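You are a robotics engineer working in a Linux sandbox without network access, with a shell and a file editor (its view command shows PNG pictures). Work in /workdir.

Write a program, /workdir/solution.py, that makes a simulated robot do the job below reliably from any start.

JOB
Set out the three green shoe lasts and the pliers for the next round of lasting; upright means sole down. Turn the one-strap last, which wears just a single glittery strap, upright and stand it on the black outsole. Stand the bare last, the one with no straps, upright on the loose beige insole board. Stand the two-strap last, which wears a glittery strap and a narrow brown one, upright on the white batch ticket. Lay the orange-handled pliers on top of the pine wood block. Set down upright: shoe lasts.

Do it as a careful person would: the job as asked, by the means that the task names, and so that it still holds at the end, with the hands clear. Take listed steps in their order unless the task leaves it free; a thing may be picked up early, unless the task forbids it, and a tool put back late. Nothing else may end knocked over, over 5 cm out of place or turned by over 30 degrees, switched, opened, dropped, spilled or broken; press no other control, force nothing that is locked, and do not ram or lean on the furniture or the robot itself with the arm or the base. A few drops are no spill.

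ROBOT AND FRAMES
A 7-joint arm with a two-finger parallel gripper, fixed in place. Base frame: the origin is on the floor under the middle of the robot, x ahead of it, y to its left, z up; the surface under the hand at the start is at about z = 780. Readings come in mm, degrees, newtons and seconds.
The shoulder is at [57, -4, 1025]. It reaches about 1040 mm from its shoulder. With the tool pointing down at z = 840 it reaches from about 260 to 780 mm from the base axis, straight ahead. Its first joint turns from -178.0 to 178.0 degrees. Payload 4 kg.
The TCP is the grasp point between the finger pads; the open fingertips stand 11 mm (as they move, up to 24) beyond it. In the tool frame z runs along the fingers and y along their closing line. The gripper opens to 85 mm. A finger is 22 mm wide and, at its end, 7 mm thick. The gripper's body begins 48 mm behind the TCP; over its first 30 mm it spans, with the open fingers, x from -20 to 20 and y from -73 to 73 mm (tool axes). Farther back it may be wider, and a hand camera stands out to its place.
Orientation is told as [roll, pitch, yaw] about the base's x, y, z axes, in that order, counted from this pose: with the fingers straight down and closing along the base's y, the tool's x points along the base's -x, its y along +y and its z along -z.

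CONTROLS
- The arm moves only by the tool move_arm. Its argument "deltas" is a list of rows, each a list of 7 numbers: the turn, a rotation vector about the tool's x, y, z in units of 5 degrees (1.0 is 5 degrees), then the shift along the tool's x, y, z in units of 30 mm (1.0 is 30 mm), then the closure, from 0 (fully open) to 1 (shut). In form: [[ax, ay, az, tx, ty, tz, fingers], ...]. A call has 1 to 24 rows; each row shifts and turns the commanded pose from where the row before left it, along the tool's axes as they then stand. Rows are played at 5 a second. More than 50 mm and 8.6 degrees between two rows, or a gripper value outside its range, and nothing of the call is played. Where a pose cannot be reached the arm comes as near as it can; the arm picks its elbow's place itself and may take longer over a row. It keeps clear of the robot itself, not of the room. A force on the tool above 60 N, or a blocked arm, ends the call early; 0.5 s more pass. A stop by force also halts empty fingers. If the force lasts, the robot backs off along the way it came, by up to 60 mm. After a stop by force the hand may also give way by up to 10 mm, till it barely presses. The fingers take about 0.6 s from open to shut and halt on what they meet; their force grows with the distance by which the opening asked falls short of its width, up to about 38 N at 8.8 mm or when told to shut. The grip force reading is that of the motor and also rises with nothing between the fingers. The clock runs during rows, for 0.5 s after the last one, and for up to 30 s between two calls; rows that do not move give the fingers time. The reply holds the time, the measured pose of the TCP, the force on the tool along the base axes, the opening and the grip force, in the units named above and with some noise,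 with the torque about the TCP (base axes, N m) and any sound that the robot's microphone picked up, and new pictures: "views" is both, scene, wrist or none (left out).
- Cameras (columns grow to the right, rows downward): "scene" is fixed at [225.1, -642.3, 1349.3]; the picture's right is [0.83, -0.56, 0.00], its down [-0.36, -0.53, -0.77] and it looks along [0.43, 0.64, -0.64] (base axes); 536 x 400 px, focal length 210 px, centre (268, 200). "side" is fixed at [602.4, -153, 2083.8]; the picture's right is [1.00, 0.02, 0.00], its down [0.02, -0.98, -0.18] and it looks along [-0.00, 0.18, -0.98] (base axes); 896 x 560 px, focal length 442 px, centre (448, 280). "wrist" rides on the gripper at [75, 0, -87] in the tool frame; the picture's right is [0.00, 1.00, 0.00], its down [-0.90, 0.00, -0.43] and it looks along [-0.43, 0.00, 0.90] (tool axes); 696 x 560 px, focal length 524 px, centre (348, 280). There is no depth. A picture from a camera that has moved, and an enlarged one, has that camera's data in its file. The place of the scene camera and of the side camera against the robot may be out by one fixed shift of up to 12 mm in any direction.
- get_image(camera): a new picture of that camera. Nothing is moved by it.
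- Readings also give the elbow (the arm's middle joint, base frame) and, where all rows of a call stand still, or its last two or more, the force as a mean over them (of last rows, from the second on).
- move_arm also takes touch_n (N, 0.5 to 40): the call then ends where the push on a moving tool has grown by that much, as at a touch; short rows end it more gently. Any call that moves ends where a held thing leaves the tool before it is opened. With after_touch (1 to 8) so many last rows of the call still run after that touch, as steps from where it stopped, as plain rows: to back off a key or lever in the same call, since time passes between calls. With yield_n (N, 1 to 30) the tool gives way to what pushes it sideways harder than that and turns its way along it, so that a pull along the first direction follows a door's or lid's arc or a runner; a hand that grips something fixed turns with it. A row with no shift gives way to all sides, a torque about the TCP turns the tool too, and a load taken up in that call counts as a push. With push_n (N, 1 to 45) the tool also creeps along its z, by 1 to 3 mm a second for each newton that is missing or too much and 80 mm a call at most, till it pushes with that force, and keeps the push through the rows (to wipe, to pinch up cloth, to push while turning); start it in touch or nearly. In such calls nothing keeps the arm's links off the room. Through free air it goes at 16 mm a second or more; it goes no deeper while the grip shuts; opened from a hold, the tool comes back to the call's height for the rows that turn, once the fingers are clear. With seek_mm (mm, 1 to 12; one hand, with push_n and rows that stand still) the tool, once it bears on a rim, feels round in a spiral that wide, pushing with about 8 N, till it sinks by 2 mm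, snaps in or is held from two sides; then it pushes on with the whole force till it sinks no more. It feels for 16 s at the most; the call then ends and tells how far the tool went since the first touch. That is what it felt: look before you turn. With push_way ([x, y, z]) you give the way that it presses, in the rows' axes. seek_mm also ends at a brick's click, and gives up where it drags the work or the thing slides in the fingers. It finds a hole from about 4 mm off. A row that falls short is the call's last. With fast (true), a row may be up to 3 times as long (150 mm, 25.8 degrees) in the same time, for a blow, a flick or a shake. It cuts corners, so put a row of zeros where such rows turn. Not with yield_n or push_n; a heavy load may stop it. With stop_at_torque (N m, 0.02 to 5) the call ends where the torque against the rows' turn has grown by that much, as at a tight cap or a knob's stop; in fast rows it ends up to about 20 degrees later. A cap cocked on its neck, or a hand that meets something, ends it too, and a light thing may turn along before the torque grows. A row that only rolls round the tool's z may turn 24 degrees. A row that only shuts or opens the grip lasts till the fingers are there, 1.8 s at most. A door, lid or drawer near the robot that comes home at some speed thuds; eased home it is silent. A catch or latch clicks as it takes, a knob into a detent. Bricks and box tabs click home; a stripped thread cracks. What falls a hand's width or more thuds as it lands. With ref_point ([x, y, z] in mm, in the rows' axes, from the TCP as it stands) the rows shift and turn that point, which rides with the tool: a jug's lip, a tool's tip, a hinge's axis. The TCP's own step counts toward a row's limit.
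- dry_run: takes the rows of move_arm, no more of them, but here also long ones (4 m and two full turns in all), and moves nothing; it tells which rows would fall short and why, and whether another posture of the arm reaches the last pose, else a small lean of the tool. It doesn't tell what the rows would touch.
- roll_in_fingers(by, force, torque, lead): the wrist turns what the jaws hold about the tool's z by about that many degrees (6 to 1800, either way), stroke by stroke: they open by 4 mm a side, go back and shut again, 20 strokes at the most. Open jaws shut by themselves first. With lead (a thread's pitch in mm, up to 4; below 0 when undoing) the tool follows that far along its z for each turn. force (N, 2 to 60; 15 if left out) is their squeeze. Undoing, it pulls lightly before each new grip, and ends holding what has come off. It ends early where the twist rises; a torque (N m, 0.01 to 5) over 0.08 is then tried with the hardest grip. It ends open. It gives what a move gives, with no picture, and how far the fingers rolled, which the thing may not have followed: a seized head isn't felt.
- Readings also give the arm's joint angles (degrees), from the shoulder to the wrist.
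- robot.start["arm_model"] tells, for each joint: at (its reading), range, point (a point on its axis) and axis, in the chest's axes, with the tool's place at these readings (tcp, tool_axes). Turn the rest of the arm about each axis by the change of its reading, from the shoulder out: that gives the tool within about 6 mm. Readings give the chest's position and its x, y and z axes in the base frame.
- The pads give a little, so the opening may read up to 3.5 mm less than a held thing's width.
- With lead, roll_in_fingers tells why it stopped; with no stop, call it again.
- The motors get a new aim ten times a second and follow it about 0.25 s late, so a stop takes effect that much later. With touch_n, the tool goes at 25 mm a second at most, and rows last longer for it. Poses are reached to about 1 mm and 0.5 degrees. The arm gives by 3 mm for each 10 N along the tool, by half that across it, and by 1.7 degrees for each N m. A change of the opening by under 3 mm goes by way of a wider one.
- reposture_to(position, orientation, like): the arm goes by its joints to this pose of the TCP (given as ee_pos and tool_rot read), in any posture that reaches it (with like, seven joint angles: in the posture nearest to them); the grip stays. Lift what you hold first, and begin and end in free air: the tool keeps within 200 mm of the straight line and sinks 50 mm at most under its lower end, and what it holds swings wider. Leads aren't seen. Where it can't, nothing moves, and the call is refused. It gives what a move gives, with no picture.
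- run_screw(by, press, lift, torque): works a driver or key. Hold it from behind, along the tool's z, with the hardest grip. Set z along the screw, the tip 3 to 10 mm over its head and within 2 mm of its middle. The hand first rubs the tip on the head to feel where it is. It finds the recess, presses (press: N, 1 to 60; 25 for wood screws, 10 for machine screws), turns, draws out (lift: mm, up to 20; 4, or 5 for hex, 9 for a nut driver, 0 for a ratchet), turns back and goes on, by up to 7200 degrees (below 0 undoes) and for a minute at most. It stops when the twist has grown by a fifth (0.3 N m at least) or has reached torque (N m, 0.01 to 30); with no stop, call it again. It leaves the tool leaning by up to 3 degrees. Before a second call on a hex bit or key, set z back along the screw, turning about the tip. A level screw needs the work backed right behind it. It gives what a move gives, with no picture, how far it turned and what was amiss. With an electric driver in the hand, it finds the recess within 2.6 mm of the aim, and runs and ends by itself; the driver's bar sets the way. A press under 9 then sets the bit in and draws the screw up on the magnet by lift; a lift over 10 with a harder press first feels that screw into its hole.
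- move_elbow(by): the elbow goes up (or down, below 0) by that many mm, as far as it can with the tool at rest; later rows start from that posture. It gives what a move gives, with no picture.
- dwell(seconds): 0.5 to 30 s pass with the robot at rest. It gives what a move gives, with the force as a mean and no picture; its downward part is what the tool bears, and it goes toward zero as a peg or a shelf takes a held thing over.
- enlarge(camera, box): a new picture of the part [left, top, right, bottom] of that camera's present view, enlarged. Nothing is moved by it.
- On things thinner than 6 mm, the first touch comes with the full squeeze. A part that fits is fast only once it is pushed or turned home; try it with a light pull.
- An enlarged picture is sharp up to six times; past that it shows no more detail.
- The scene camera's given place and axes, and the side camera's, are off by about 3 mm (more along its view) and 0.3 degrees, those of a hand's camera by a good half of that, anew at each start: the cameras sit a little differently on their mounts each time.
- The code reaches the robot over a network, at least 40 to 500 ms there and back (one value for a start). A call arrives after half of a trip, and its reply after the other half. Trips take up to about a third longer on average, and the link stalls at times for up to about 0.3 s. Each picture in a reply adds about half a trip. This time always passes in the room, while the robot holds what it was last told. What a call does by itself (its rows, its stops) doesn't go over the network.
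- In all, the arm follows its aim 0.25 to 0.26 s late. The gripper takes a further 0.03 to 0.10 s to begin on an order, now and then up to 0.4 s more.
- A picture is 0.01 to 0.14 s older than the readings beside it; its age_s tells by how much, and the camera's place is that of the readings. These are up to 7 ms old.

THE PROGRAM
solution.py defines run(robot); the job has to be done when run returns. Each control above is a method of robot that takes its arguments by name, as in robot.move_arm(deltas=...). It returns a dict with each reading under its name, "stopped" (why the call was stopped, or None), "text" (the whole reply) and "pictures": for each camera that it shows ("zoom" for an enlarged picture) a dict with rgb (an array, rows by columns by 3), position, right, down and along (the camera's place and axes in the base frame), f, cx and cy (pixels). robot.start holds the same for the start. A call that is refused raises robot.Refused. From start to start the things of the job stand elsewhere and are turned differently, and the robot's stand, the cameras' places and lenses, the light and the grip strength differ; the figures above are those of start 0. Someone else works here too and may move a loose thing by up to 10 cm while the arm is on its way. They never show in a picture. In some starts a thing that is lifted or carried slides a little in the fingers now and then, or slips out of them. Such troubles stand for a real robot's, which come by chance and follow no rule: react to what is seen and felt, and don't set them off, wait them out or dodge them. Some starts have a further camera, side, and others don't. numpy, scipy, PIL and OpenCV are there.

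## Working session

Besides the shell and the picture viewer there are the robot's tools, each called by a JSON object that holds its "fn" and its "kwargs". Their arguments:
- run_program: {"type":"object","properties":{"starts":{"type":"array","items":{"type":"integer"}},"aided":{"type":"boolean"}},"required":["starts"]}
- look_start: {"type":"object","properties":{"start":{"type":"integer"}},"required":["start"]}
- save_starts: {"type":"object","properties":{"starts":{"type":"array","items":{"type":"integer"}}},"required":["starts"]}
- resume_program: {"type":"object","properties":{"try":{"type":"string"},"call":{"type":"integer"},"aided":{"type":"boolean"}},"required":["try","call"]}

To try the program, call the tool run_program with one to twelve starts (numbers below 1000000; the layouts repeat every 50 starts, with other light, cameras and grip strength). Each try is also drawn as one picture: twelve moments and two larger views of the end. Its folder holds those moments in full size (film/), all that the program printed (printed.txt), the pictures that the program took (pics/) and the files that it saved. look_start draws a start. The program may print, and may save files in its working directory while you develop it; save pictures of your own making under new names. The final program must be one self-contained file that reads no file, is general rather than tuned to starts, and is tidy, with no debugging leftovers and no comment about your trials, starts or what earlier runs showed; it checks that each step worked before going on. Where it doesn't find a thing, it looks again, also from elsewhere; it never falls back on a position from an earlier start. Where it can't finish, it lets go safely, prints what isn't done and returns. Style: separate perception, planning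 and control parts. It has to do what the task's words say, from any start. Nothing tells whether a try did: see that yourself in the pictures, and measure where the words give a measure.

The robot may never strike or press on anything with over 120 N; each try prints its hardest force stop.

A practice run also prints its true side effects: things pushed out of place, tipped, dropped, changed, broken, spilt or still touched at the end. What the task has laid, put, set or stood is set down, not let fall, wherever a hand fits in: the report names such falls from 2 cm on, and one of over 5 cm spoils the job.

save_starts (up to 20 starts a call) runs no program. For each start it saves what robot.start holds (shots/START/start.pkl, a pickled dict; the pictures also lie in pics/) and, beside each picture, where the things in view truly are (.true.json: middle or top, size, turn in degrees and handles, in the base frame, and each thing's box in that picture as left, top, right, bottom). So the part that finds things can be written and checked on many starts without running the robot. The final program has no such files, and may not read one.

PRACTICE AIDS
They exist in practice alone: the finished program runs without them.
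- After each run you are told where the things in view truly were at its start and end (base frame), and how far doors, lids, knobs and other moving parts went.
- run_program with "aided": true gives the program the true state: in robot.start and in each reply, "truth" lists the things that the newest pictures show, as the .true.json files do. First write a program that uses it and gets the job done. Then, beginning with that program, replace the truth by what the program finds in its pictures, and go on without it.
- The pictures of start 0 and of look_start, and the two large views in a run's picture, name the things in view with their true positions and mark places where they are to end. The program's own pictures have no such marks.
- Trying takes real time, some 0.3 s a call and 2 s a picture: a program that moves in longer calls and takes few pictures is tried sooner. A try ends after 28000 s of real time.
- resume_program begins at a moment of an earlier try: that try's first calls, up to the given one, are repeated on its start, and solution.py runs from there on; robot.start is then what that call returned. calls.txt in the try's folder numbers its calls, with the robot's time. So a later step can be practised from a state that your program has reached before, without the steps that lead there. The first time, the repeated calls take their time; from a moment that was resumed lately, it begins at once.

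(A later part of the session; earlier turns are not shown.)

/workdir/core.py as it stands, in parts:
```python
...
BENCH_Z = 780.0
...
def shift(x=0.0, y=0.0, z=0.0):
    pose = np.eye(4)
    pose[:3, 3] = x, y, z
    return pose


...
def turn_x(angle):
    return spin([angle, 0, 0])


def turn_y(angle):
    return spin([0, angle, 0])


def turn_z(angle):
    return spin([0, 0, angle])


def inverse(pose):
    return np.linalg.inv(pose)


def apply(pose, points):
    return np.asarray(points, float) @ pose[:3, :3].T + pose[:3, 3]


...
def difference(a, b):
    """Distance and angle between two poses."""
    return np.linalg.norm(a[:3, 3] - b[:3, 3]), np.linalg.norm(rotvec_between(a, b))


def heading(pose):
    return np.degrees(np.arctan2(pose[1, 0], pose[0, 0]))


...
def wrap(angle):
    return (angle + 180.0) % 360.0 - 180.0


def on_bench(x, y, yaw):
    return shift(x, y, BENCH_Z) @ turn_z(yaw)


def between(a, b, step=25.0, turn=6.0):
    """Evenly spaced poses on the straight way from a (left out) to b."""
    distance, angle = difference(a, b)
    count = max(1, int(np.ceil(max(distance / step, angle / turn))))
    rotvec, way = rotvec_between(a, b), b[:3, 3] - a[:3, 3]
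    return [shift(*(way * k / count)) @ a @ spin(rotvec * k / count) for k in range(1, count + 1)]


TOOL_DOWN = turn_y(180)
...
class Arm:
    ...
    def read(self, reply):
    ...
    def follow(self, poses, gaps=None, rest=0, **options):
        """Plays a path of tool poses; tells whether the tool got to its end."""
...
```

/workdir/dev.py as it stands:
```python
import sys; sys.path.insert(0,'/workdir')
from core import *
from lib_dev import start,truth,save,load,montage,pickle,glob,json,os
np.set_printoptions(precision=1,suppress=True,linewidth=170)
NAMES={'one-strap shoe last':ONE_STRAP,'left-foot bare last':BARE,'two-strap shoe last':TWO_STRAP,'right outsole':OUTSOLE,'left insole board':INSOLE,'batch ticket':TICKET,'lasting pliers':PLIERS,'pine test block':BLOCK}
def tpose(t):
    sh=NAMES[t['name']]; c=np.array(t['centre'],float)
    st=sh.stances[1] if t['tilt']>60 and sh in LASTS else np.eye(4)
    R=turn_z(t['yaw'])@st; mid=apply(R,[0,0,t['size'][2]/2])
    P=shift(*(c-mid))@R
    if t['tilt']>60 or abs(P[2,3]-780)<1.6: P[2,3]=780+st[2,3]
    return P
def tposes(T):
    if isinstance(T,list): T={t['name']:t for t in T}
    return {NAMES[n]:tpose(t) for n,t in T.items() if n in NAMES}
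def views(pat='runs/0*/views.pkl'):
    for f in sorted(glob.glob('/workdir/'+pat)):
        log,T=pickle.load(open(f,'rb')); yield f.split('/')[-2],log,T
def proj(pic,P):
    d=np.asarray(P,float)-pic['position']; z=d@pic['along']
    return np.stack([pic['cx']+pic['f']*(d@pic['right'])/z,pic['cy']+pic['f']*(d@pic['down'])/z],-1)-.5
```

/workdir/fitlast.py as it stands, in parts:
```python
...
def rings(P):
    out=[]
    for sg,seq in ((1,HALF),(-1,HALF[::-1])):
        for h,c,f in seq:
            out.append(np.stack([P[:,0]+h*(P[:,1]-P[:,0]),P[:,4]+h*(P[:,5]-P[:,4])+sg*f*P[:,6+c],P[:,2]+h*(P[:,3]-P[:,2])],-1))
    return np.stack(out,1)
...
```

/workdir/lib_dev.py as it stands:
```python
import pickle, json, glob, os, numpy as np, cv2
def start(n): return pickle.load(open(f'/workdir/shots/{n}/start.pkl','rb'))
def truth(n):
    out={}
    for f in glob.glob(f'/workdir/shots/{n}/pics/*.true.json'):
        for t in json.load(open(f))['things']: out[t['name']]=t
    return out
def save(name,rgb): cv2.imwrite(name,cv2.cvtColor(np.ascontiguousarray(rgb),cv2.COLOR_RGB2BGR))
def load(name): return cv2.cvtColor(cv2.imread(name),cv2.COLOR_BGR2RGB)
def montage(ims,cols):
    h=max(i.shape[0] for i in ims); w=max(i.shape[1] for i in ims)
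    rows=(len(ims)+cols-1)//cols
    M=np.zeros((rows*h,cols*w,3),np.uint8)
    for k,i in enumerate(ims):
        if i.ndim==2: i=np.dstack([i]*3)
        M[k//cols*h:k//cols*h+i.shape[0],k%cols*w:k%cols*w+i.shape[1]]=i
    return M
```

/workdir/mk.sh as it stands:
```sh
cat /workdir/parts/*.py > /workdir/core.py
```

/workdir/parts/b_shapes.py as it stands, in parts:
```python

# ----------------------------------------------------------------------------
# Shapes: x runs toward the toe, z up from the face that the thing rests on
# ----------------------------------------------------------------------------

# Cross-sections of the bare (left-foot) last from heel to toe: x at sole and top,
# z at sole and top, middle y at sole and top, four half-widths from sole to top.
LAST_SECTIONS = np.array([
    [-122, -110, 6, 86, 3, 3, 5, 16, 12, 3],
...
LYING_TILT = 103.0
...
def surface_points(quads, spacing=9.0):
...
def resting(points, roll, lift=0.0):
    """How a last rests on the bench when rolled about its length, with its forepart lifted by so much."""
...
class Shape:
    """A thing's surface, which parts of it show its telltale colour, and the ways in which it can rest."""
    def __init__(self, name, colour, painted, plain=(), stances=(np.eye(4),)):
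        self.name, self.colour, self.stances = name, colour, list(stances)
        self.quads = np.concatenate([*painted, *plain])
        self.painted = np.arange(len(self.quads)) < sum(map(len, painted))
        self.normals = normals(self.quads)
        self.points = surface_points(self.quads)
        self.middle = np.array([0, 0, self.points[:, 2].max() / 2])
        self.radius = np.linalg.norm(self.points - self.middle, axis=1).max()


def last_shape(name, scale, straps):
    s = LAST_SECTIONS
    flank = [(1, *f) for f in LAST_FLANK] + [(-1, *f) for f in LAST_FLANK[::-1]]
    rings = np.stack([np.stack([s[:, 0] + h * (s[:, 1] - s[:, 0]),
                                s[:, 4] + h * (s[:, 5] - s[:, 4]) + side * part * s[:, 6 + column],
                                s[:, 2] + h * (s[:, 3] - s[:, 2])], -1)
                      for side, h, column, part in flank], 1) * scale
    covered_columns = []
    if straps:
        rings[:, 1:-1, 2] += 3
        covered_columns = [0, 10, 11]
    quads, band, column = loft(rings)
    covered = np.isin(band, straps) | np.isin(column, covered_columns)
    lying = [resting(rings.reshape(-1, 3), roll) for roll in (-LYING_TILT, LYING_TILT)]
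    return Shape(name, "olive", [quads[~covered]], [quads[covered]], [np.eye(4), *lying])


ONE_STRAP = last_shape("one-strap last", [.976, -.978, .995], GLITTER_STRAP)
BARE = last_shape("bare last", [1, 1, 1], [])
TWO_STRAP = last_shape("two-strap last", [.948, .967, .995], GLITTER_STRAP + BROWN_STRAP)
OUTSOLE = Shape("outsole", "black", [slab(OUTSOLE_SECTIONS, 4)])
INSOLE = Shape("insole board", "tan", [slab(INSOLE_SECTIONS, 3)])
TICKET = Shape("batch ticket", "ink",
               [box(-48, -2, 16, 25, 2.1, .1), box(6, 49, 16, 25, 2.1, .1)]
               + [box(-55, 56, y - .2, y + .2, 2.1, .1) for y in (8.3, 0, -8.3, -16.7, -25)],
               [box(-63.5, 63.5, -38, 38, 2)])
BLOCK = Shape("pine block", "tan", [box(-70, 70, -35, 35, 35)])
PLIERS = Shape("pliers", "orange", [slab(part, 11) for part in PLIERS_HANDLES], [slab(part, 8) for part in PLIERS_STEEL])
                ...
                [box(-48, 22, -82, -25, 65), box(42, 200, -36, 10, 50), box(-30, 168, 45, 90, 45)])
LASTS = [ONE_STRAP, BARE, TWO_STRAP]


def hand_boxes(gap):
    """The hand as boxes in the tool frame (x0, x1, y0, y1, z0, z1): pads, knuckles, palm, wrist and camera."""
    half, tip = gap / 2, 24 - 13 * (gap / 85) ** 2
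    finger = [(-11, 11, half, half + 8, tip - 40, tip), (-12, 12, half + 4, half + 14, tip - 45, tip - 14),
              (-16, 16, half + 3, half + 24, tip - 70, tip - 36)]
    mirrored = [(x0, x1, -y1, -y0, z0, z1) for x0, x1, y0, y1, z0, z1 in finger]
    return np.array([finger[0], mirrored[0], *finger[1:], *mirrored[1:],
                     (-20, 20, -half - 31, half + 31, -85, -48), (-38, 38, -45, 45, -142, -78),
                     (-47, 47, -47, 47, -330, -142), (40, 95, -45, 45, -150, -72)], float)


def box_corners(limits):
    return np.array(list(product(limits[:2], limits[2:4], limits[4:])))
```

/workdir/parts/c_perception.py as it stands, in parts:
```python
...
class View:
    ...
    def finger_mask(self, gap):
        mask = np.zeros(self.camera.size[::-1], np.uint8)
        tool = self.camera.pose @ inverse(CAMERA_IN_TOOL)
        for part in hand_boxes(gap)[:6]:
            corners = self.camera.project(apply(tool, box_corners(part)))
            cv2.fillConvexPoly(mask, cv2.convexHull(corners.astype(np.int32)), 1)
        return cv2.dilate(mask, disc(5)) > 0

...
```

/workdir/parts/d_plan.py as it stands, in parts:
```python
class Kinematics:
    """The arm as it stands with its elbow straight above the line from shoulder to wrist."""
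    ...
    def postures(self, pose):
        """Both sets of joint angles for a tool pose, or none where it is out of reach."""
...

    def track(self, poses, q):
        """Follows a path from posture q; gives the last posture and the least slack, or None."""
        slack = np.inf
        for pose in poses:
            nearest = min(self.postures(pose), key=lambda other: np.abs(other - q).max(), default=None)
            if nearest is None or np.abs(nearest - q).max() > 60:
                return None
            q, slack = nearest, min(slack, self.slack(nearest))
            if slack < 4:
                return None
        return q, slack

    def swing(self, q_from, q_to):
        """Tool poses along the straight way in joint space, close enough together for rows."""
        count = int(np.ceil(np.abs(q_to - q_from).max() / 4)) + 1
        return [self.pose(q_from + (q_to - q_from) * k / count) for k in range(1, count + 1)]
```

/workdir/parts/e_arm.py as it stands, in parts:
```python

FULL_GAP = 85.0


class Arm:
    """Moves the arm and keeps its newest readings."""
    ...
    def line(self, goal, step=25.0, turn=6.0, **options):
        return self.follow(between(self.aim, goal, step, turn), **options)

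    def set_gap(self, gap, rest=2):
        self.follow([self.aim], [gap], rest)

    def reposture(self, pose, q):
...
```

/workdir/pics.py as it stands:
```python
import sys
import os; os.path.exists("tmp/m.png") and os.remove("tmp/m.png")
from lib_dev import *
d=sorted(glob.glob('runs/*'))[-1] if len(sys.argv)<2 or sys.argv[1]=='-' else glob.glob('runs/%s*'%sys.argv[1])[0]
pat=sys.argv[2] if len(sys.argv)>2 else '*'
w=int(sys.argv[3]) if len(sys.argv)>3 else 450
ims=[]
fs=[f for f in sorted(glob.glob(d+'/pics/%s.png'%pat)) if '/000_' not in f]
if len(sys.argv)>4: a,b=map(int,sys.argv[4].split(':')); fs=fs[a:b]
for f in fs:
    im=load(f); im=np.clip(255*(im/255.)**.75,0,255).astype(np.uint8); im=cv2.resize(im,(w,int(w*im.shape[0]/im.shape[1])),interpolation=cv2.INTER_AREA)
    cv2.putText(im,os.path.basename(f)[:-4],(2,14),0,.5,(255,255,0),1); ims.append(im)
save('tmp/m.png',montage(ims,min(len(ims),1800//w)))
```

```bash
cd /workdir && python - <<'E'
p='/workdir/parts/b_shapes.py'; s=open(p).read()
s=s.replace('''    return Shape(name, "olive", [quads[~covered]], [quads[covered]], [np.eye(4), *lying])
''','''    shape = Shape(name, "olive", [quads[~covered]], [quads[covered]], [np.eye(4), *lying])
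    shape.toe = rings[10].mean(0)
    return shape
''')
s=s.replace("        self.points = surface_points(self.quads)\n","        self.corners = np.unique(self.quads.reshape(-1, 3), axis=0)\n        self.points = surface_points(self.quads)\n")
a=s.index("def hand_boxes"); b=s.index("def box_corners")
s=s[:a]+'''def hand_boxes(gap):
    """The hand as rounded boxes in the tool frame (x0, x1, y0, y1, z0, z1, radius): pads, knuckles, body, camera."""
    half, tip = gap / 2, fingertip(gap)
    finger = [(-11, 11, half, half + 8, tip - 40, tip, 0), (-9, 9, half + 7, half + 11, tip - 42, tip - 17, 3),
              (-9, 9, half + 10, half + 17, tip - 63, tip - 43, 7)]
    other = [(x0, x1, -y1, -y0, *rest) for x0, x1, y0, y1, *rest in finger]
    return np.array([finger[0], other[0], *finger[1:], *other[1:], (-12, 12, -half - 23, half + 23, -80, -56, 8),
                     (-2, 2, -8, 8, -142, -108, 36), (0, 0, 0, 0, -330, -165, 47), (45, 85, -35, 35, -140, -82, 10)])


def fingertip(gap):
    """How far the fingertips stand beyond the TCP."""
    return 24 - 13 * (gap / 85) ** 2


'''+s[b:]
s=s.replace("limits[4:])))","limits[4:6])))")
open(p,'w').write(s)
p='/workdir/parts/c_perception.py'; s=open(p).read()
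s=s.replace("box_corners(part)))","box_corners(part[:6] + part[6] * np.tile([-1, 1], 3))))")
open(p,'w').write(s)

p='/workdir/parts/d_plan.py'; s=open(p).read()
s='''

# ----------------------------------------------------------------------------
# Planning: reach, room for the hand, grips and paths
# ----------------------------------------------------------------------------

'''+s
a=s.index("    def track"); b=s.index("    def swing")
s=s[:a]+'''    def track(self, poses, q):
        """The least slack along a path begun in posture q; below zero where the arm cannot follow."""
        slack, leap = np.inf, 50
        for pose in poses:
            nearest = min(self.postures(pose), key=lambda other: np.abs(other - q).max(), default=None)
            if nearest is None:
                return -1
            if abs(nearest[5]) < 20:  # with a straight wrist, the two rolls can stand in for each other
                slack, leap = min(slack, nearest[3] - 8), 100
                continue
            if np.abs(nearest - q).max() > leap:
                return -1
            q, slack, leap = nearest, min(slack, self.slack(nearest)), 50
        return slack

    def best_start(self, poses):
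        """The posture in which to begin a path, and the slack that it leaves."""
        options = [(self.track(poses, q), q) for q in self.postures(poses[0])]
        return max(options, key=lambda option: min(option[0], 20) - abs(option[1][4]) / 30, default=(-1, None))

'''+s[b:]
s+='''

class Room:
    """The things that stand about, for measuring how near the hand or a carried thing comes to them."""

    def __init__(self, things):
        self.points = np.vstack([apply(pose, shape.points) for shape, pose in things.items()] + [[[0, 0, 0]]])
        self.tree = cKDTree(self.points)

    def for_hand(self, poses, gap, first_box=0):
        boxes, least = hand_boxes(gap)[first_box:], 100.0
        for pose in poses:
            local = apply(inverse(pose), self.points)
            local = local[(np.abs(local[:, :2]) < 150).all(1) & (local[:, 2] < 80)][:, None]
            outside = np.maximum(np.maximum(boxes[:, 0:6:2] - local, local - boxes[:, 1:6:2]), 0)
            least = np.min(np.linalg.norm(outside, axis=2) - boxes[:, 6], initial=least)
        return least

    def for_thing(self, shape, poses):
        points = np.vstack([apply(pose, shape.points[::2]) for pose in poses])
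        return min(100.0, self.tree.query(points, distance_upper_bound=100)[0].min())


def hand_height(poses, gap, first_box=0):
    """How far the hand stays above the bench."""
    boxes, rows = hand_boxes(gap)[first_box:], np.array(poses)[:, None, 2]
    lowest = np.minimum(rows[..., :3] * boxes[:, 0:6:2], rows[..., :3] * boxes[:, 1:6:2]).sum(2)
    return (lowest + rows[..., 3] - boxes[:, 6]).min() - BENCH_Z


def without(things, *shapes):
    return {shape: pose for shape, pose in things.items() if shape not in shapes}


def shortfall(value, enough, least):
    """A cost that is nothing at `enough`, grows below it, and rules a plan out below `least`."""
    return np.inf if value < least else 10 * max(0, (enough - value) / (enough - least)) ** 2


def cheapest(options, complete):
    """Completes (cost, ...) options in their order, till none of the rest can beat the best plan."""
    best_cost, best = np.inf, None
    for cost, *option in sorted(options, key=lambda entry: entry[0]):
        if cost >= best_cost:
            break
        extra, plan = complete(*option)
        if cost + extra < best_cost:
            best_cost, best = cost + extra, plan
    return best


def cylinder_path(a, b, winding=0):
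    """Poses from a to b round the robot's axis; `winding` adds whole turns of the heading."""
    (r0, az0), (r1, az1) = ((np.hypot(*p[:2, 3]), np.degrees(np.arctan2(p[1, 3], p[0, 3]))) for p in (a, b))
    turn = wrap(heading(b @ inverse(a)) - (az1 - az0)) + 360 * winding + az1 - az0
    count = int(max(np.hypot(r1 - r0, np.radians(az1 - az0) * max(r0, r1)) / 30, abs(turn) / 7)) + 1
    path = []
    for share in np.linspace(0, 1, count + 1)[1:]:
        pose = turn_z(turn * share) @ a
        pose[:3, 3] = apply(turn_z(az0 + (az1 - az0) * share),
                            [r0 + (r1 - r0) * share, 0, a[2, 3] + (b[2, 3] - a[2, 3]) * share])
        path.append(pose)
    return path


Grip = namedtuple("Grip", "pose open_gap held_gap")
Transfer = namedtuple("Transfer", "grip hover posture goal")
Roll = namedtuple("Roll", "hover posture grip path away end")

LAST_BALANCE, PLIERS_BALANCE = -17.0, -5.0


def leaning(lean, side, flip):
    return turn_x(side) @ turn_y(lean) @ turn_z(flip) @ TOOL_DOWN


def pad_corner(orientation, gap):
    """The way from the TCP to where the pads reach lowest: the middle of their ends, or a corner if they lean."""
    return apply(orientation, [-11 * np.clip(orientation[2, 0] / 0.25, -1, 1), 0, fingertip(gap)])


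def grips(shape):
    """Grips across a standing thing at its balance point, in its own frame, each with its cost."""
    if shape is PLIERS:
        for lean, flip in product(range(-60, 61, 10), (0, 180)):
            turn = leaning(lean, 0, flip)
            pose = shift(*([PLIERS_BALANCE, 3, 1.5] - pad_corner(turn, 44))) @ turn
            yield (lean / 25) ** 2, Grip(pose, 68, 44)
        return
    for lean, side, flip in product(range(-30, 51, 10), (0, -6, 6, -12, 12), (0, 180)):
        turn = leaning(lean, side, flip)
        pose = shift(*([LAST_BALANCE, 0, 45] - pad_corner(turn, 60))) @ turn
        yield (lean / 15) ** 2 + (side / 5) ** 2 + 0.5 * (flip == 0), Grip(pose, 85, 60)


def goals(shape, things):
    """Poses in which a thing stands where the job wants it, each with its cost."""
    target = things[TARGETS[shape]]
    if shape is ONE_STRAP:
        return [(0, target @ shift(z=4))]
    if shape is BARE:
        return [(0, target @ shift(z=3))]
    options = []
    for yaw in range(0, 360, 15):
        across = abs(np.sin(np.radians(yaw)))
        if shape is PLIERS:
            options.append((6 * across, target @ turn_z(yaw) @ shift(-PLIERS_BALANCE / 2, -2, 35)))
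        else:
            goal = target @ turn_z(yaw) @ shift(np.interp(across, [0.5, 0.9], [20, -4]), 0, 2)
            if across < 0.3 or on_known_bench(apply(goal, [[-100, 0, 0]]), things):
                options.append((6 * across, goal))
    return options


def on_known_bench(points, things):
    """Whether the points lie between things that stand on the bench, or on the robot's far side of them."""
    marks = np.array([pose[:2, 3] for pose in things.values()])
    marks = np.vstack([marks, marks * (1 + 200 / np.linalg.norm(marks, axis=1, keepdims=True))])
    edges = ConvexHull(marks).equations
    return (np.asarray(points)[:, :2] @ edges[:, :2].T + edges[:, 2]).max() < 10


class Planner:
    """Chooses views, grips and paths that are within reach and leave room."""

    def __init__(self, kinematics):
        self.kinematics = kinematics

    def reach(self, pose):
        return max(map(self.kinematics.slack, self.kinematics.postures(pose)), default=-1)

    def raised(self, pose, height):
        """A tool pose this much higher, drawn in toward the robot as far as the reach asks for."""
        inward = -np.append(pose[:2, 3], 0) / np.hypot(*pose[:2, 3])
        options = [shift(*(inward * way + [0, 0, height])) @ pose for way in range(0, 90, 10)]
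        return next((option for option in options if self.reach(option) > 14), options[0])

    def carry(self, shape, held, tool, goal, things, gap):
        """The lowest roomy path of the tool up, across and to a little above the goal; with its cost and posture."""
        room, end = Room(without(things, shape)), goal @ inverse(held)
        best = np.inf, None, None
        for height, winding in product((45, 75, 110, 150), (0, -1, 1)):
            cost = height / 100 + abs(winding)
            if cost >= best[0]:
                continue
            low = max(0, BENCH_Z + 15 - apply(tool @ held, shape.corners)[:, 2].min())
            top = end[2, 3] + height
            first, above = shift(z=low) @ tool, shift(z=20) @ end
            up, down = self.raised(first, top - first[2, 3]), self.raised(end, height)
            across = cylinder_path(up, down, winding)
            path = between(tool, first) + between(first, up) + across + between(down, above)
            slack, posture = self.kinematics.best_start([tool] + path + [end])
            cost += shortfall(slack, 14, 3)
            if cost < best[0]:
                way = across[:-1] or across
                cost += shortfall(min(room.for_thing(shape, [pose @ held for pose in way]),
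                                      room.for_hand(way[::2], gap)), 35, 8)
                best = min(best, (cost, path, posture), key=lambda entry: entry[0])
        return best

    def transfer(self, shape, things, places):
        """The best grip for taking a standing thing to one of the places."""
        start, room, itself = things[shape], Room(without(things, shape)), Room({shape: np.eye(4)})

        def station(pose, grip):
            tool = pose @ grip.pose
            cost = shortfall(self.reach(tool), 16, 4)
            if cost < np.inf:
                cost += shortfall(room.for_hand([tool, tool @ shift(z=-40), tool @ shift(z=-80)], grip.open_gap, 2), 15, 2)
            return cost

        def complete(grip, goal):
            cost = station(goal, grip)
            if cost == np.inf:
                return cost, None
            tool = start @ grip.pose
            extra, _, posture = self.carry(shape, inverse(grip.pose), tool, goal, things, grip.held_gap)
            hover = self.hover(tool)
            if posture is None or self.kinematics.track(between(tool, hover), posture) < 4:
                return np.inf, None
            posture = min(self.kinematics.postures(hover), key=lambda q: np.abs(q - posture).max())
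            return cost + extra, Transfer(grip, hover, posture, goal)

        picks = [(cost + station(start, grip), grip) for cost, grip in grips(shape)
                 if itself.for_hand([grip.pose], grip.held_gap, 6) > 2
                 and hand_height([start @ grip.pose], grip.open_gap, 2) > 5]
        crowd = Room(without(things, shape, TARGETS[shape]))
        places = [(cost + shortfall(crowd.for_thing(shape, [goal]), 20, 0.5), goal) for cost, goal in places]
        return cheapest([(a + b, grip, goal) for (a, grip), (b, goal) in product(picks, places)], complete)

    def hover(self, tool):
        """Where the hand waits before it goes in along its fingers."""
        return self.raised(tool @ shift(z=-100), max(0, BENCH_Z + 150 - apply(tool, [0, 0, -100])[2]))

    def roll(self, shape, things):
        """Takes a lying last by its toe, makes room for it and rolls it onto its sole, with its heel on the bench."""
        start, room = things[shape], Room(without(things, shape))
        side = -np.sign(start[2, 1])
        rolling = rolling_poses(shape, side)
        frame = start @ inverse(shape.stances[1 if side > 0 else 2])
        heel = apply(rolling[0], [-95, 0, 30]) * [1, 1, 0]

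        def complete(slant, swing, pull):
            grip = (shift(*(shape.toe + [2, -22 * side, -1])) @ turn_y(-24) @ turn_z(-side * slant)
                    @ turn_y(-90) @ turn_z(-90 * side))
            swung = [frame @ shift(*heel) @ turn_z(a) @ shift(*-heel) for a in np.linspace(0, swing, abs(swing) // 4 + 1)]
            pulled = [swung[-1] @ shift(x) for x in range(15, pull + 1, 15)]
            moved = [f @ rolling[0] for f in swung + pulled] + [(swung + pulled)[-1] @ pose for pose in rolling[1:]]
            end = moved.pop()
            tool, path = start @ grip, [pose @ grip for pose in moved]
            before = tool @ shift(z=-70)
            back = -path[-1][:3, 2] * [1, 1, 0]
            out = shift(*(75 * back / np.linalg.norm(back))) @ path[-1]
            away = between(path[-1], out) + between(out, self.raised(out, 130))
            hover = self.raised(before, 50)
            slack, posture = self.kinematics.best_start([hover, before, tool] + path + away)
            cost = shortfall(slack, 14, 3) + shortfall(hand_height([tool] + path, 60), 6, 0)
            if cost < np.inf and on_known_bench(apply(end, [[-100, 0, 0], [45, 0, 0]]), things):
                cost += shortfall(room.for_thing(shape, moved[::2] + [end]), 22, 2)
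                cost += shortfall(room.for_hand([hover, before, tool] + path[::2] + away[:4], 60), 22, 2)
                return cost, Roll(hover, posture, tool, path, away, end)
            return np.inf, None

        return cheapest([(abs(slant - 48) / 6 + abs(swing) / 12 + pull / 40, slant, swing, pull)
                         for slant, swing, pull in product((48, 38, 58), range(-72, 73, 12), range(0, 151, 30))], complete)


def rolling_poses(shape, side):
    """A last with its forepart just off the bench, from lying to nearly upright, and then standing; its heel rolls."""
    rear = shape.corners[shape.corners[:, 0] < -50]
    poses = [shape.stances[1 if side > 0 else 2]]
    for angle, lift in [(LYING_TILT, 10), *((angle, 10) for angle in range(100, 19, -5)), (0, 0)]:
        pose = resting(shape.corners, -side * angle, lift)
        contact = rear[np.argmin(apply(pose, rear)[:, 2] + apply(poses[-1], rear)[:, 2])]
        poses.append(shift(*(apply(poses[-1], contact) - apply(pose, contact))[:2]) @ pose)
    return poses[1:]
'''
open(p,'w').write(s)
p='/workdir/parts/b_shapes.py'; s=open(p).read()
s=s.replace("LASTS = [ONE_STRAP, BARE, TWO_STRAP]\n","LASTS = [ONE_STRAP, BARE, TWO_STRAP]\nTARGETS = {ONE_STRAP: OUTSOLE, BARE: INSOLE, TWO_STRAP: TICKET, PLIERS: BLOCK}\n")
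open(p,'w').write(s)
E
cat > tmp/p.py <<'E'
from dev import *
from tmp.s import Pool,time
def gdesc(g):
    z=-g[:3,2]; return 'l%d s%d %s'%(round(np.degrees(np.arcsin(z[0]))),round(np.degrees(np.arctan2(z[1],z[2]))),'T' if g[0,0]>0 else 'H')
def one(n):
    P=tposes(truth(n)); pl=Planner(Kinematics(start(n))); s='%2d '%n; t0=time.time()
    if len(P)<8: return s+'missing %s'%[x.name for x in NAMES.values() if x not in P]
    r=pl.roll(ONE_STRAP,P)
    if r is None: s+='NOROLL'; P[ONE_STRAP]=on_bench(*P[ONE_STRAP][:2,3],heading(P[ONE_STRAP]))
    else:
        R=Room(without(P,ONE_STRAP)); g=inverse(P[ONE_STRAP])@r.grip
        s+='roll %d,%d,%d c%d/%d'%(round(np.degrees(np.arcsin(g[1,2]))),round(wrap(heading(r.end)-heading(P[ONE_STRAP]))),(inverse(P[ONE_STRAP])@r.end)[0,3],R.for_thing(ONE_STRAP,[r.end]),R.for_hand(r.path,60)); P[ONE_STRAP]=r.end
    for sh in TARGETS:
        t=pl.transfer(sh,P,goals(sh,P)); p=P[sh]
        if t is None: s+=' |%s NONE r%d a%d->r%d'%(sh.name[:3],np.hypot(*p[:2,3]),wrap(heading(p)-np.degrees(np.arctan2(p[1,3],p[0,3]))),np.hypot(*P[TARGETS[sh]][:2,3])); P[sh]=goals(sh,P)[0][1]
        else:
            c=pl.carry(sh,inverse(t.grip.pose),p@t.grip.pose,t.goal,P,60)
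            s+=' |%s %s h%d'%(sh.name[:3],gdesc(t.grip.pose),max(x[2,3] for x in c[1])-(t.goal@t.grip.pose)[2,3]+.5)+(' y%d'%round(wrap(heading(t.goal)-heading(P[TARGETS[sh]]))) if sh in(TWO_STRAP,PLIERS) else ''); P[sh]=t.goal
    return s+' %ds'%(time.time()-t0)
if __name__=='__main__':
  with Pool(2) as p:
    for s in p.imap(one,eval(sys.argv[1])): print(s)
E
OMP_NUM_THREADS=1 ./py tmp/p.py 'range(30)'
```

```text
 0 roll 48,0,88 c19/37 |one l0 s0 H h45 |bar l-20 s6 T h45 |two l0 s0 T h45 y0 |pli l-40 s0 H h45 y0 3s
 1 roll 58,0,88 c29/53 |one l0 s0 T h45 |bar l-20 s-6 T h45 |two l-10 s0 T h45 y-180 |pli l0 s0 H h45 y0 4s
 2 roll 38,0,29 c19/26 |one l10 s0 H h75 |bar l0 s0 T h45 |two l0 s0 T h45 y0 |pli l40 s0 H h45 y150 6s
 3 roll 48,0,58 c14/16 |one l0 s0 H h45 |bar l-20 s6 T h75 |two l0 s0 T h45 y0 |pli l0 s0 H h45 y0 5s
 4 roll 48,12,9 c16/37 |one l20 s0 T h110 |bar l-20 s0 T h75 |two l0 s0 T h45 y165 |pli l-30 s0 H h45 y-60 6s
 5 roll 48,0,29 c9/16 |one l10 s0 T h75 |bar l0 s0 H h75 |two l0 s0 T h45 y0 |pli l-10 s0 T h45 y-15 16s
 6 roll 48,0,0 c71/23 |one l0 s0 T h45 |bar l0 s0 T h75 |two l0 s0 T h45 y15 |pli l-40 s0 H h45 y15 4s
 7 roll 48,0,0 c34/64 |one l10 s0 H h45 |bar NONE r927 a-25->r587 |two l-20 s0 T h45 y0 |pli l30 s0 H h75 y0 2s
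 8 roll 38,0,0 c58/89 |one l20 s0 T h45 |bar l-20 s6 T h75 |two l-10 s0 T h45 y0 |pli NONE r732 a-50->r1032 1s
 9 roll 38,0,29 c12/32 |one l10 s0 T h110 |bar l0 s0 H h45 |two l0 s0 T h45 y0 |pli l30 s0 H h45 y-150 6s
10 roll 48,0,58 c14/16 |one l0 s0 T h75 |bar l-20 s0 T h45 |two l0 s0 T h45 y0 |pli l-40 s0 H h45 y135 6s
11 roll 48,0,0 c100/57 |one l10 s0 H h45 |bar l0 s0 T h45 |two l0 s0 T h45 y180 |pli l40 s0 H h45 y-180 2s
12 roll 48,0,29 c22/85 |one l10 s0 T h110 |bar l0 s-6 H h45 |two l-10 s0 T h45 y0 |pli l0 s0 T h45 y-180 5s
13 roll 48,0,88 c18/35 |one l0 s0 H h45 |bar l-10 s12 H h45 |two l0 s0 T h45 y0 |pli l30 s0 H h45 y-180 3s
14 roll 48,0,0 c62/58 |one l10 s0 H h45 |bar l0 s0 H h45 |two l0 s0 T h45 y0 |pli l-10 s0 T h45 y-15 12s
15 roll 48,12,9 c26/79 |one l20 s0 H h75 |bar l-20 s0 T h45 |two l-10 s0 T h45 y0 |pli l30 s0 H h45 y0 4s
16 roll 48,12,9 c16/37 |one l20 s0 T h150 |bar NONE r672 a-126->r975 |two l-10 s0 T h110 y0 |pli l-30 s0 T h45 y0 5s
17 roll 48,0,29 c15/66 |one l10 s0 T h45 |bar l-10 s0 T h75 |two l-20 s0 T h45 y-30 |pli l-40 s0 H h45 y30 3s
18 roll 48,0,88 c26/40 |one l10 s0 H h110 |bar NONE r937 a-50->r925 |two l-20 s0 T h110 y-180 |pli l-30 s0 T h45 y120 10s
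19 roll 48,0,0 c57/80 |one l10 s0 T h45 |bar l0 s12 T h75 |two l-10 s0 T h45 y0 |pli l-30 s0 T h45 y-180 2s
20 roll 48,0,88 c19/41 |one l10 s0 T h150 |bar NONE r865 a-47->r678 |two l0 s0 T h45 y-180 |pli l-30 s0 H h45 y0 3s
21 roll 48,0,0 c72/36 |one l10 s0 H h45 |bar l-20 s6 T h45 |two l0 s0 T h45 y-180 |pli l-30 s0 H h75 y-45 8s
22 roll 48,0,0 c100/86 |one l20 s0 T h45 |bar l0 s0 T h75 |two l-10 s12 T h45 y180 |pli l-20 s0 T h75 y0 2s
23 roll 48,0,29 c55/21 |one l10 s0 H h45 |bar NONE r556 a-170->r916 |two l-10 s0 T h45 y0 |pli l30 s0 T h45 y0 2s
24 roll 48,0,0 c91/28 |one l10 s0 T h110 |bar l0 s0 H h45 |two l0 s0 T h45 y-15 |pli l40 s0 H h75 y-180 4s
25 roll 48,0,0 c49/61 |one l10 s0 T h45 |bar l-10 s6 T h45 |two l0 s0 T h45 y-180 |pli l-10 s0 T h45 y0 2s
26 roll 48,12,9 c16/37 |one l20 s0 T h150 |bar l30 s0 H h45 |two l-10 s0 T h45 y-180 |pli l-40 s0 H h45 y-180 2s
27 roll 48,0,58 c13/17 |one l0 s0 T h150 |bar l0 s6 T h45 |two l0 s0 T h45 y0 |pli l10 s0 H h45 y0 6s
28 roll 48,-12,-14 c82/62 |one l20 s0 H h45 |bar l-20 s12 H h75 |two l0 s0 T h45 y0 |pli l-30 s0 H h45 y0 4s
29 roll 38,0,0 c86/29 |one l10 s0 T h110 |bar l-20 s0 T h45 |two l0 s0 T h110 y0 |pli l0 s0 T h75 y45 5s
```

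```bash
cd /workdir && python - <<'E'
p='/workdir/parts/e_arm.py'; s=open(p).read()
s=s.replace("FULL_GAP = 85.0\n",'''# ----------------------------------------------------------------------------
# Control: moving the arm
# ----------------------------------------------------------------------------

FULL_GAP = 85.0
CRUISE = 190.0
''').rstrip()+'''

    def nominal(self):
        """The planned kind of posture that is nearest to the real one, and how far the two are apart."""
        options = [(np.abs(q - self.joints).max(), q) for q in self.kinematics.postures(self.aim)]
        return min(options, key=lambda option: option[0], default=(np.inf, None))

    def travel(self, goal, posture):
        """Takes the empty hand to a pose and posture, above everything on the bench."""
        kinematics = self.kinematics
        drift, now = self.nominal()
        direct = kinematics.swing(now, posture) if drift < 25 else None
        ends = hand_height([self.aim, goal], FULL_GAP)
        if direct and hand_height(direct, FULL_GAP) > min(ends, CRUISE) - 5 and (ends > 125 or len(direct) < 5):
            self.follow(direct[1::2] + [goal], rest=2)
            if np.abs(self.joints - posture).max() < 30:
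                return difference(self.pose, goal)[0] < 6
        high_start, high_goal = (kinematics.raised(pose, max(0, CRUISE - hand_height([pose], FULL_GAP)))
                                 for pose in (self.aim, goal))
        posture = min(kinematics.postures(high_goal), key=lambda q: np.abs(q - posture).max(), default=posture)
        self.line(high_start, 40, rest=1)
        drift, now = self.nominal()
        if drift >= 25 and now is not None:
            self.reposture(self.aim, now)
        if now is not None:
            self.follow([shift(z=max(0, CRUISE - 30 - hand_height([pose], FULL_GAP))) @ pose
                         for pose in kinematics.swing(now, posture)[1::2]] + [high_goal], rest=1)
        if np.abs(self.joints - posture).max() >= 30:
            self.reposture(high_goal, posture)
        if difference(self.pose, high_goal)[0] > 25:
            return False
        return self.line(goal, 40, rest=2) and difference(self.pose, goal)[0] < 6

    def picture(self):
        return self.robot.get_image(camera="wrist")["pictures"]["wrist"]

    def load(self):
        """The mean force on the tool at rest."""
        self.follow([], rest=4)
        return self.force
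'''
open(p,'w').write(s)
p='/workdir/parts/d_plan.py'; s=open(p).read()
a=s.index("    def reach(self, pose)"); b=s.index("    def carry(")
blk=s[a:b]; s=s[:a]+s[b:]
s=s.replace("    def swing(",blk+"    def swing(").replace("map(self.kinematics.slack, self.kinematics.postures(pose))","map(self.slack, self.postures(pose))")
a=s.index("class Planner")
s=s[:a]+s[a:].replace("self.raised(","self.kinematics.raised(").replace("self.reach(","self.kinematics.reach(")
open(p,'w').write(s)
E
cat > solution.py <<'E'
import sys; sys.path.insert(0,'/workdir')
from dev import *
def run(robot):
    A=Arm(robot); K=A.kinematics; PL=Planner(K); log=[]
    T={t['name']:t for t in robot.start['truth']}
    def see(name):
        o=robot.get_image(camera='wrist'); t=[t for t in o['truth'] if t['name']==name]
        if not t: t=[t for t in robot.get_image(camera='scene')['truth'] if t['name']==name]
        return t[0],o['pictures']['wrist']
    name='left-foot bare last'; t=T[name]
    G=[(0,0,-17,45),(20,0,-17,45),(20,0,-12,45),(40,0,-17,45),(40,0,-17,36),(-20,0,-17,45),(-20,0,-22,45),(-35,0,-17,56),(-35,0,-22,56),(-45,0,-17,63),(0,12,-17,45),(0,22,-17,45),(-25,20,-17,52),(25,20,-17,45),(0,0,-23,45),(0,0,-11,45)]
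    for lean,side,x,z in G:
        P=tpose(t); best=None
        for sg in (1,-1):
            R=leaning(lean,side*sg,180); tool=P@shift(*([x,0,z]-pad_corner(R,60)))@R; hov=PL.hover(tool)
            sl,q=K.best_start([hov,tool]); c=Room(without(tposes(T),BARE)).for_hand([tool,hov],85)
            if sl>4 and c>3 and (best is None or sl>best[0]): best=sl,q,tool,hov
        if best is None or t['tilt']>10: print(lean,side,x,z,'skip'); continue
        sl,q,tool,hov=best
        ok=A.travel(hov,q); A.line(tool@shift(z=-40)); ok2=A.line(tool,8,touch_n=8,rest=1)
        A.set_gap(0,3); f0=A.load(); g0=A.gap
        A.line(shift(z=45)@tool,10,rest=2); f=A.load(); m=(inverse(P)[:3,:3]@A.torque); t1,p1=see(name)
        A.line(shift(z=45)@tool@shift(x=40),20); A.line(shift(z=45)@tool,20,rest=2); t2,p2=see(name)
        log.append((lean,side,x,z,P,A.pose,A.gap,t2,p2))
        c=apply(inverse(shift(z=45)@P),t2['centre'])-[0,0,50]
        A.line(shift(z=8)@tool,10); A.line(shift(z=-6)@tool,2,touch_n=8); dz=A.pose[2,3]-tool[2,3]; fz=A.force[2]
        A.follow([A.aim]*5,np.linspace(A.gap+4,85,5),1); A.line(A.aim@shift(z=-100),20,rest=1)
        t,_=see(name); d=inverse(P)@tpose(t)
        print(lean,side,x,z,'|',ok,ok2,'gap %.0f %.0f'%(g0,log[-1][6]),'F',f0,'%.1f'%f[2],'M %.2f'%m[1],'tilt',t1['tilt'],t2['tilt'],'c',c,'dz %.1f F %.0f'%(dz,fz),'after',d[:2,3],round(heading(d)),t['tilt'])
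    pickle.dump(log,open('grips.pkl','wb'))
E
./py -c "
from dev import *
for n in range(30):
    P=tposes(truth(n)); p=P[BARE]; print(n,int(np.hypot(*p[:2,3])),int(Room(without(P,BARE)).for_thing(BARE,[p])),end='; ')"
```

```text
0 869 100; 1 796 100; 2 696 83; 3 828 100; 4 827 74; 5 733 87; 6 726 100; 7 927 94; 8 815 100; 9 624 79; 10 795 100; 11 707 38; 12 756 83; 13 841 80; 14 703 100; 15 652 100; 16 672 68; 17 749 100; 18 937 100; 19 778 95; 20 865 100; 21 850 58; 22 704 100; 23 556 79; 24 674 100; 25 766 60; 26 852 100; 27 746 100; 28 860 100; 29 792 100; 
```

{"fn": "run_program", "kwargs": {"starts": [24], "aided": true}}

```text
start 24: the program ran to its end; ended at 437 s after 273 calls; force stops 0; side effects: none; picture: runs/012_start24/film.png
truly, at the start (base frame, mm): one-strap shoe last middle [731.0, 389.0, 812.0], turned -116.0 degrees; right outsole middle [409.0, 81.0, 782.0], turned -45.0 degrees; left-foot bare last middle [426.0, 523.0, 830.0], turned -37.0 degrees; left insole board middle [62.0, 565.0, 804.0], turned -159.0 degrees; two-strap shoe last middle [330.0, 312.0, 832.0], turned -49.0 degrees; batch ticket middle [548.0, 137.0, 781.0], turned 21.0 degrees; lasting pliers middle [705.0, -6.0, 787.0], turned 148.0 degrees; pine test block middle [863.0, 117.0, 797.0], turned -48.0 degrees
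truly, at the end (base frame, mm): one-strap shoe last middle [731.0, 389.0, 812.0], turned -116.0 degrees; right outsole middle [409.0, 81.0, 782.0], turned -45.0 degrees; left-foot bare last middle [504.0, 561.0, 830.0], turned -12.0 degrees; left insole board middle [62.0, 565.0, 804.0], turned -159.0 degrees; two-strap shoe last middle [330.0, 312.0, 832.0], turned -49.0 degrees; batch ticket middle [548.0, 137.0, 781.0], turned 21.0 degrees; lasting pliers middle [705.0, -6.0, 787.0], turned 148.0 degrees; pine test block middle [863.0, 117.0, 797.0], turned -48.0 degrees; wide heel band middle [815.0, 636.0, 798.0]
0 0 -17 45 | True True gap 58 30 F [-0.2  2.3  2.7] -5.9 M 0.01 tilt 10 0 c [ 26.    7.1 -45. ] dz 43.7 F -0 after [24.4  5.9] 6 0
20 0 -17 45 | True True gap 58 58 F [-0.6 -2.9  1.1] -6.1 M -0.01 tilt 0 0 c [-1.   1.7 -2. ] dz 0.9 F -5 after [-1.   1.7] 0 0
20 0 -12 45 | True True gap 59 59 F [ 2.9 -0.6  3.3] -5.9 M -0.04 tilt 0 1 c [-1.   1.7  0. ] dz 0.4 F -5 after [0.3 1.4] 0 0
40 0 -17 45 | True True gap 59 59 F [-1.7 -2.   2. ] -5.1 M 0.03 tilt 0 0 c [ 0.5 -0.9  0. ] dz -0.8 F -3 after [0.9 0.5] 0 0
40 0 -17 36 | True True gap 66 66 F [ 0.  -3.2  0.9] -5.8 M -0.02 tilt 0 0 c [-0.  0.  0.] dz -1.4 F -4 after [-0.9 -0.5] 0 0
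-20 0 -17 45 | True True gap 58 54 F [-1.8 -3.1  1.4] -5.0 M -0.06 tilt 3 3 c [-0.2  2.2 -7. ] dz 9.4 F -3 after [-0.3 -1.4] 1 0
-20 0 -22 45 | True True gap 59 59 F [-1.7  0.   0.8] -5.5 M -0.01 tilt 0 0 c [0.9 0.5 1. ] dz -0.0 F -4 after [-0.  0.] 0 0
-35 0 -17 56 | True True gap 51 51 F [-2.9  1.  -0.4] -6.5 M 0.02 tilt 0 0 c [0.4 1.4 0. ] dz 0.1 F -3 after [0.9 0.5] 0 0
-35 0 -22 56 | True True gap 51 51 F [ 0.2  1.2 -0.6] -5.8 M 0.06 tilt 0 0 c [0. 0. 0.] dz 0.3 F -3 after [-1.4  0.4] 0 0
-45 0 -17 63 | True True gap 48 48 F [-2.9 -1.8  0.4] -6.5 M 0.03 tilt 0 1 c [0.4 1.4 2. ] dz -1.5 F -4 after [0.4 1.4] 0 0
0 12 -17 45 | True True gap 59 53 F [-1.5 -1.6  2.3] -5.0 M 0.05 tilt 13 13 c [ 0.4  1.4 -7. ] dz 12.6 F -3 after [2.2 8.2] 3 0
0 22 -17 45 | True True gap 62 51 F [-1.9 -3.6  4.5] -5.7 M 0.04 tilt 14 14 c [ -0.9   4.  -12. ] dz 17.8 F -3 after [-0.6 18.8] 4 0
-25 20 -17 52 | True True gap 56 0 F [ 0.1 -1.5  2.3] -5.1 M -0.04 tilt 14 0 c [ 13.3  12.2 -45. ] dz 38.3 F 3 after [13.3 12.2] 5 0
25 20 -17 45 | True True gap 60 52 F [-0.9 -2.4  2.2] -5.6 M 0.02 tilt 13 13 c [ -2.2   3.5 -11. ] dz 16.1 F -3 after [-0.5 14.6] 1 0
0 0 -23 45 | True True gap 59 57 F [0.3 0.1 0. ] -5.2 M -0.05 tilt 34 34 c [ -4.4   0.7 -21. ] dz 4.8 F -3 after [-1.5  1.6] 2 0
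0 0 -11 45 | True True gap 58 24 F [-1.7 -2.8  1.7] -1.1 M -0.01 tilt 2 0 c [ 19.6   4.2 -45. ] dz 51.2 F -1 after [19.6  4.2] 3 0
```

```bash
cd /workdir && ls runs/012_start24; sed -n 1,22p runs/012_start24/calls.txt | cut -c1-220; ./py pics.py 012 '*' 300 0:6
```

```text
calls.txt
film
film.png
grips.pkl
pics
printed.txt
solution.py
1 5.7 s move_arm
2 7.6 s move_arm
3 8.8 s move_arm
4 11.4 s reposture_to
5 12.6 s move_arm
6 13.9 s move_arm
7 15.2 s move_arm
8 17.8 s move_arm
9 19.7 s move_arm
10 21.2 s move_arm
11 23.4 s move_arm
12 24.9 s move_arm
13 25.1 s get_image
14 26.7 s move_arm
15 28.4 s move_arm
16 28.7 s get_image
17 30.4 s move_arm
18 32.0 s move_arm
19 35.9 s move_arm
20 38.1 s move_arm
21 38.3 s get_image
22 40.4 s move_arm
```

View /workdir/tmp/m.png

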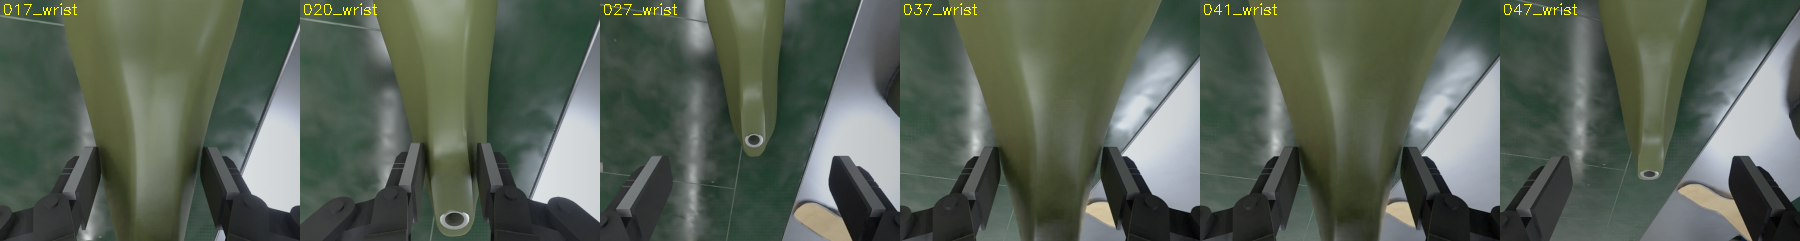

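```bash
cd /workdir && cat > solution.py <<'E'
import sys; sys.path.insert(0,'/workdir')
from dev import *
def run(robot):
    A=Arm(robot); K=A.kinematics; PL=Planner(K); log=[]; out=open('out.txt','w')
    T={t['name']:t for t in robot.start['truth']}
    def see(name):
        o=robot.get_image(camera='wrist'); t=[t for t in o['truth'] if t['name']==name]
        if not t: t=[t for t in robot.get_image(camera='scene')['truth'] if t['name']==name]
        return t[0],o['pictures']['wrist']
    for name in ('left-foot bare last','two-strap shoe last'):
      t=T[name]; sh=NAMES[name]
      for lean,side,x,z in [(0,0,-17,38),(10,0,-17,36),(20,0,-17,34),(30,0,-17,28),(45,0,-17,26),(30,12,-17,26),(-15,0,-20,45),(-30,0,-20,52),(-45,0,-20,62),(0,0,-17,45)]:
        P=tpose(t); best=None
        for sg in (1,-1):
            R=leaning(lean,side*sg,180); tool=P@shift(*([x,0,z]-pad_corner(R,60)))@R; hov=PL.hover(tool)
            sl,q=K.best_start([hov,tool]); c=Room(without(tposes(T),sh)).for_hand([tool,hov],85)
            if sl>4 and c>3 and (best is None or sl>best[0]): best=sl,q,tool,hov
        if best is None or t['tilt']>10: continue
        sl,q,tool,hov=best
        ok=A.travel(hov,q); A.line(tool@shift(z=-40)); ok2=A.line(tool,8,touch_n=8,rest=1); short=difference(A.pose,tool)[0]
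        A.set_gap(0,3); g=[A.gap]; ff=A.reply['finger_force']
        up=shift(z=45)@tool; A.line(up,10,rest=2); g.append(A.gap)
        for k in range(2):
            A.follow(between(up,shift(-50,0,30)@up)+between(shift(-50,0,30)@up,up),rest=12); g.append(A.gap)
        m=(inverse(P)[:3,:3]@A.torque); t2,p2=see(name)
        log.append((name,lean,side,x,z,P,A.pose,A.gap,t2,p2,tool))
        c=apply(inverse(shift(z=45)@P),t2['centre'])-[0,0,50]
        A.line(shift(z=15)@tool,10); A.line(shift(z=-6)@tool,3,touch_n=8)
        A.follow([A.aim]*5,np.linspace(A.gap+4,85,5),1); A.line(A.aim@shift(z=-100),20,rest=1)
        t,_=see(name); T[name]=t
        print(sh.name[:3],lean,side,x,z,'|',int(ok),int(ok2),'%.0f'%short,'F%.0f'%ff,'gap',np.round(g).astype(int),'M %.2f'%m[1],'tilt',t2['tilt'],'c',np.round(c).astype(int),file=out,flush=True)
    pickle.dump(log,open('grips.pkl','wb'))
E
sh mk.sh
```

```text
(no output)
```

{"fn": "run_program", "kwargs": {"starts": [24,14,9], "aided": true}}

```text
start 24: the program ran to its end; ended at 546 s after 266 calls; force stops 0; side effects: none; picture: runs/013_start24/film.png
truly, at the start (base frame, mm): one-strap shoe last middle [731.0, 389.0, 812.0], turned -116.0 degrees; right outsole middle [409.0, 81.0, 782.0], turned -45.0 degrees; left-foot bare last middle [426.0, 523.0, 830.0], turned -37.0 degrees; left insole board middle [62.0, 565.0, 804.0], turned -159.0 degrees; two-strap shoe last middle [330.0, 312.0, 832.0], turned -49.0 degrees; batch ticket middle [548.0, 137.0, 781.0], turned 21.0 degrees; lasting pliers middle [705.0, -6.0, 787.0], turned 148.0 degrees; pine test block middle [863.0, 117.0, 797.0], turned -48.0 degrees
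truly, at the end (base frame, mm): one-strap shoe last middle [731.0, 389.0, 812.0], turned -116.0 degrees; right outsole middle [409.0, 81.0, 782.0], turned -45.0 degrees; left-foot bare last middle [369.0, 498.0, 830.0], turned -47.0 degrees; left insole board middle [62.0, 565.0, 804.0], turned -159.0 degrees; two-strap shoe last middle [319.0, 332.0, 832.0], turned -46.0 degrees; batch ticket middle [548.0, 137.0, 781.0], turned 21.0 degrees; lasting pliers middle [705.0, -6.0, 787.0], turned 148.0 degrees; pine test block middle [863.0, 117.0, 797.0], turned -48.0 degrees

start 14: the program ran to its end; ended at 428 s after 203 calls; force stops 0; side effects: none; picture: runs/013_start14/film.png
truly, at the start (base frame, mm): one-strap shoe last middle [696.0, 424.0, 812.0], turned -116.0 degrees; right outsole middle [382.0, 195.0, 782.0], turned 118.0 degrees; left-foot bare last middle [-8.0, 703.0, 830.0], turned 142.0 degrees; left insole board middle [187.0, 423.0, 804.0], turned -89.0 degrees; two-strap shoe last middle [424.0, 544.0, 832.0], turned -17.0 degrees; batch ticket middle [549.0, 208.0, 781.0], turned -45.0 degrees; lasting pliers middle [556.0, -61.0, 787.0], turned -60.0 degrees; pine test block middle [759.0, 164.0, 797.0], turned 100.0 degrees; pliers handle middle [566.0, -51.0, 786.0], turned to 1.5 degrees (shut 0.0, open 32.0)
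truly, at the end (base frame, mm): one-strap shoe last middle [696.0, 424.0, 812.0], turned -116.0 degrees; right outsole middle [382.0, 195.0, 782.0], turned 118.0 degrees; left-foot bare last middle [-10.0, 703.0, 830.0], turned 144.0 degrees; left insole board middle [187.0, 423.0, 804.0], turned -89.0 degrees; two-strap shoe last middle [423.0, 547.0, 832.0], turned -16.0 degrees; batch ticket middle [549.0, 208.0, 781.0], turned -45.0 degrees; lasting pliers middle [556.0, -61.0, 787.0], turned -60.0 degrees; pine test block middle [759.0, 164.0, 797.0], turned 100.0 degrees; instep strap middle [488.0, 926.0, 781.0]; wide heel band middle [780.0, 671.0, 798.0]
truly, parts that move: pliers handle turns from 0 (shut) to 32 (open) degrees: 1.5 at the start, 1.5 to 1.5 on the way, 1.5 at the end; power switch turns from 0 (shut) to 90 (open) degrees: 90 at the start, 90 to 90 on the way, 90 at the end; direction switch turns from 0 (shut) to 90 (open) degrees: 0 at the start, 0 to 0 on the way, 0 at the end

start 9: the program ran to its end; ended at 475 s after 205 calls; force stops 0; side effects: none; picture: runs/013_start9/film.png
truly, at the start (base frame, mm): one-strap shoe last middle [766.0, 353.0, 812.0], turned -116.0 degrees; right outsole middle [444.0, 46.0, 782.0], turned -45.0 degrees; left-foot bare last middle [318.0, 537.0, 830.0], turned 135.0 degrees; left insole board middle [191.0, 358.0, 804.0], turned -91.0 degrees; two-strap shoe last middle [563.0, 406.0, 832.0], turned 34.0 degrees; batch ticket middle [464.0, 204.0, 781.0], turned -36.0 degrees; lasting pliers middle [729.0, -10.0, 787.0], turned 128.0 degrees; pine test block middle [834.0, 117.0, 797.0], turned -79.0 degrees
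truly, at the end (base frame, mm): one-strap shoe last middle [766.0, 353.0, 812.0], turned -116.0 degrees; right outsole middle [444.0, 46.0, 782.0], turned -45.0 degrees; left-foot bare last middle [323.0, 537.0, 830.0], turned 135.0 degrees; left insole board middle [191.0, 358.0, 804.0], turned -91.0 degrees; two-strap shoe last middle [562.0, 405.0, 832.0], turned 34.0 degrees; batch ticket middle [464.0, 204.0, 781.0], turned -36.0 degrees; lasting pliers middle [729.0, -10.0, 787.0], turned 128.0 degrees; pine test block middle [834.0, 117.0, 797.0], turned -79.0 degrees; wide heel band middle [850.0, 600.0, 798.0]
```

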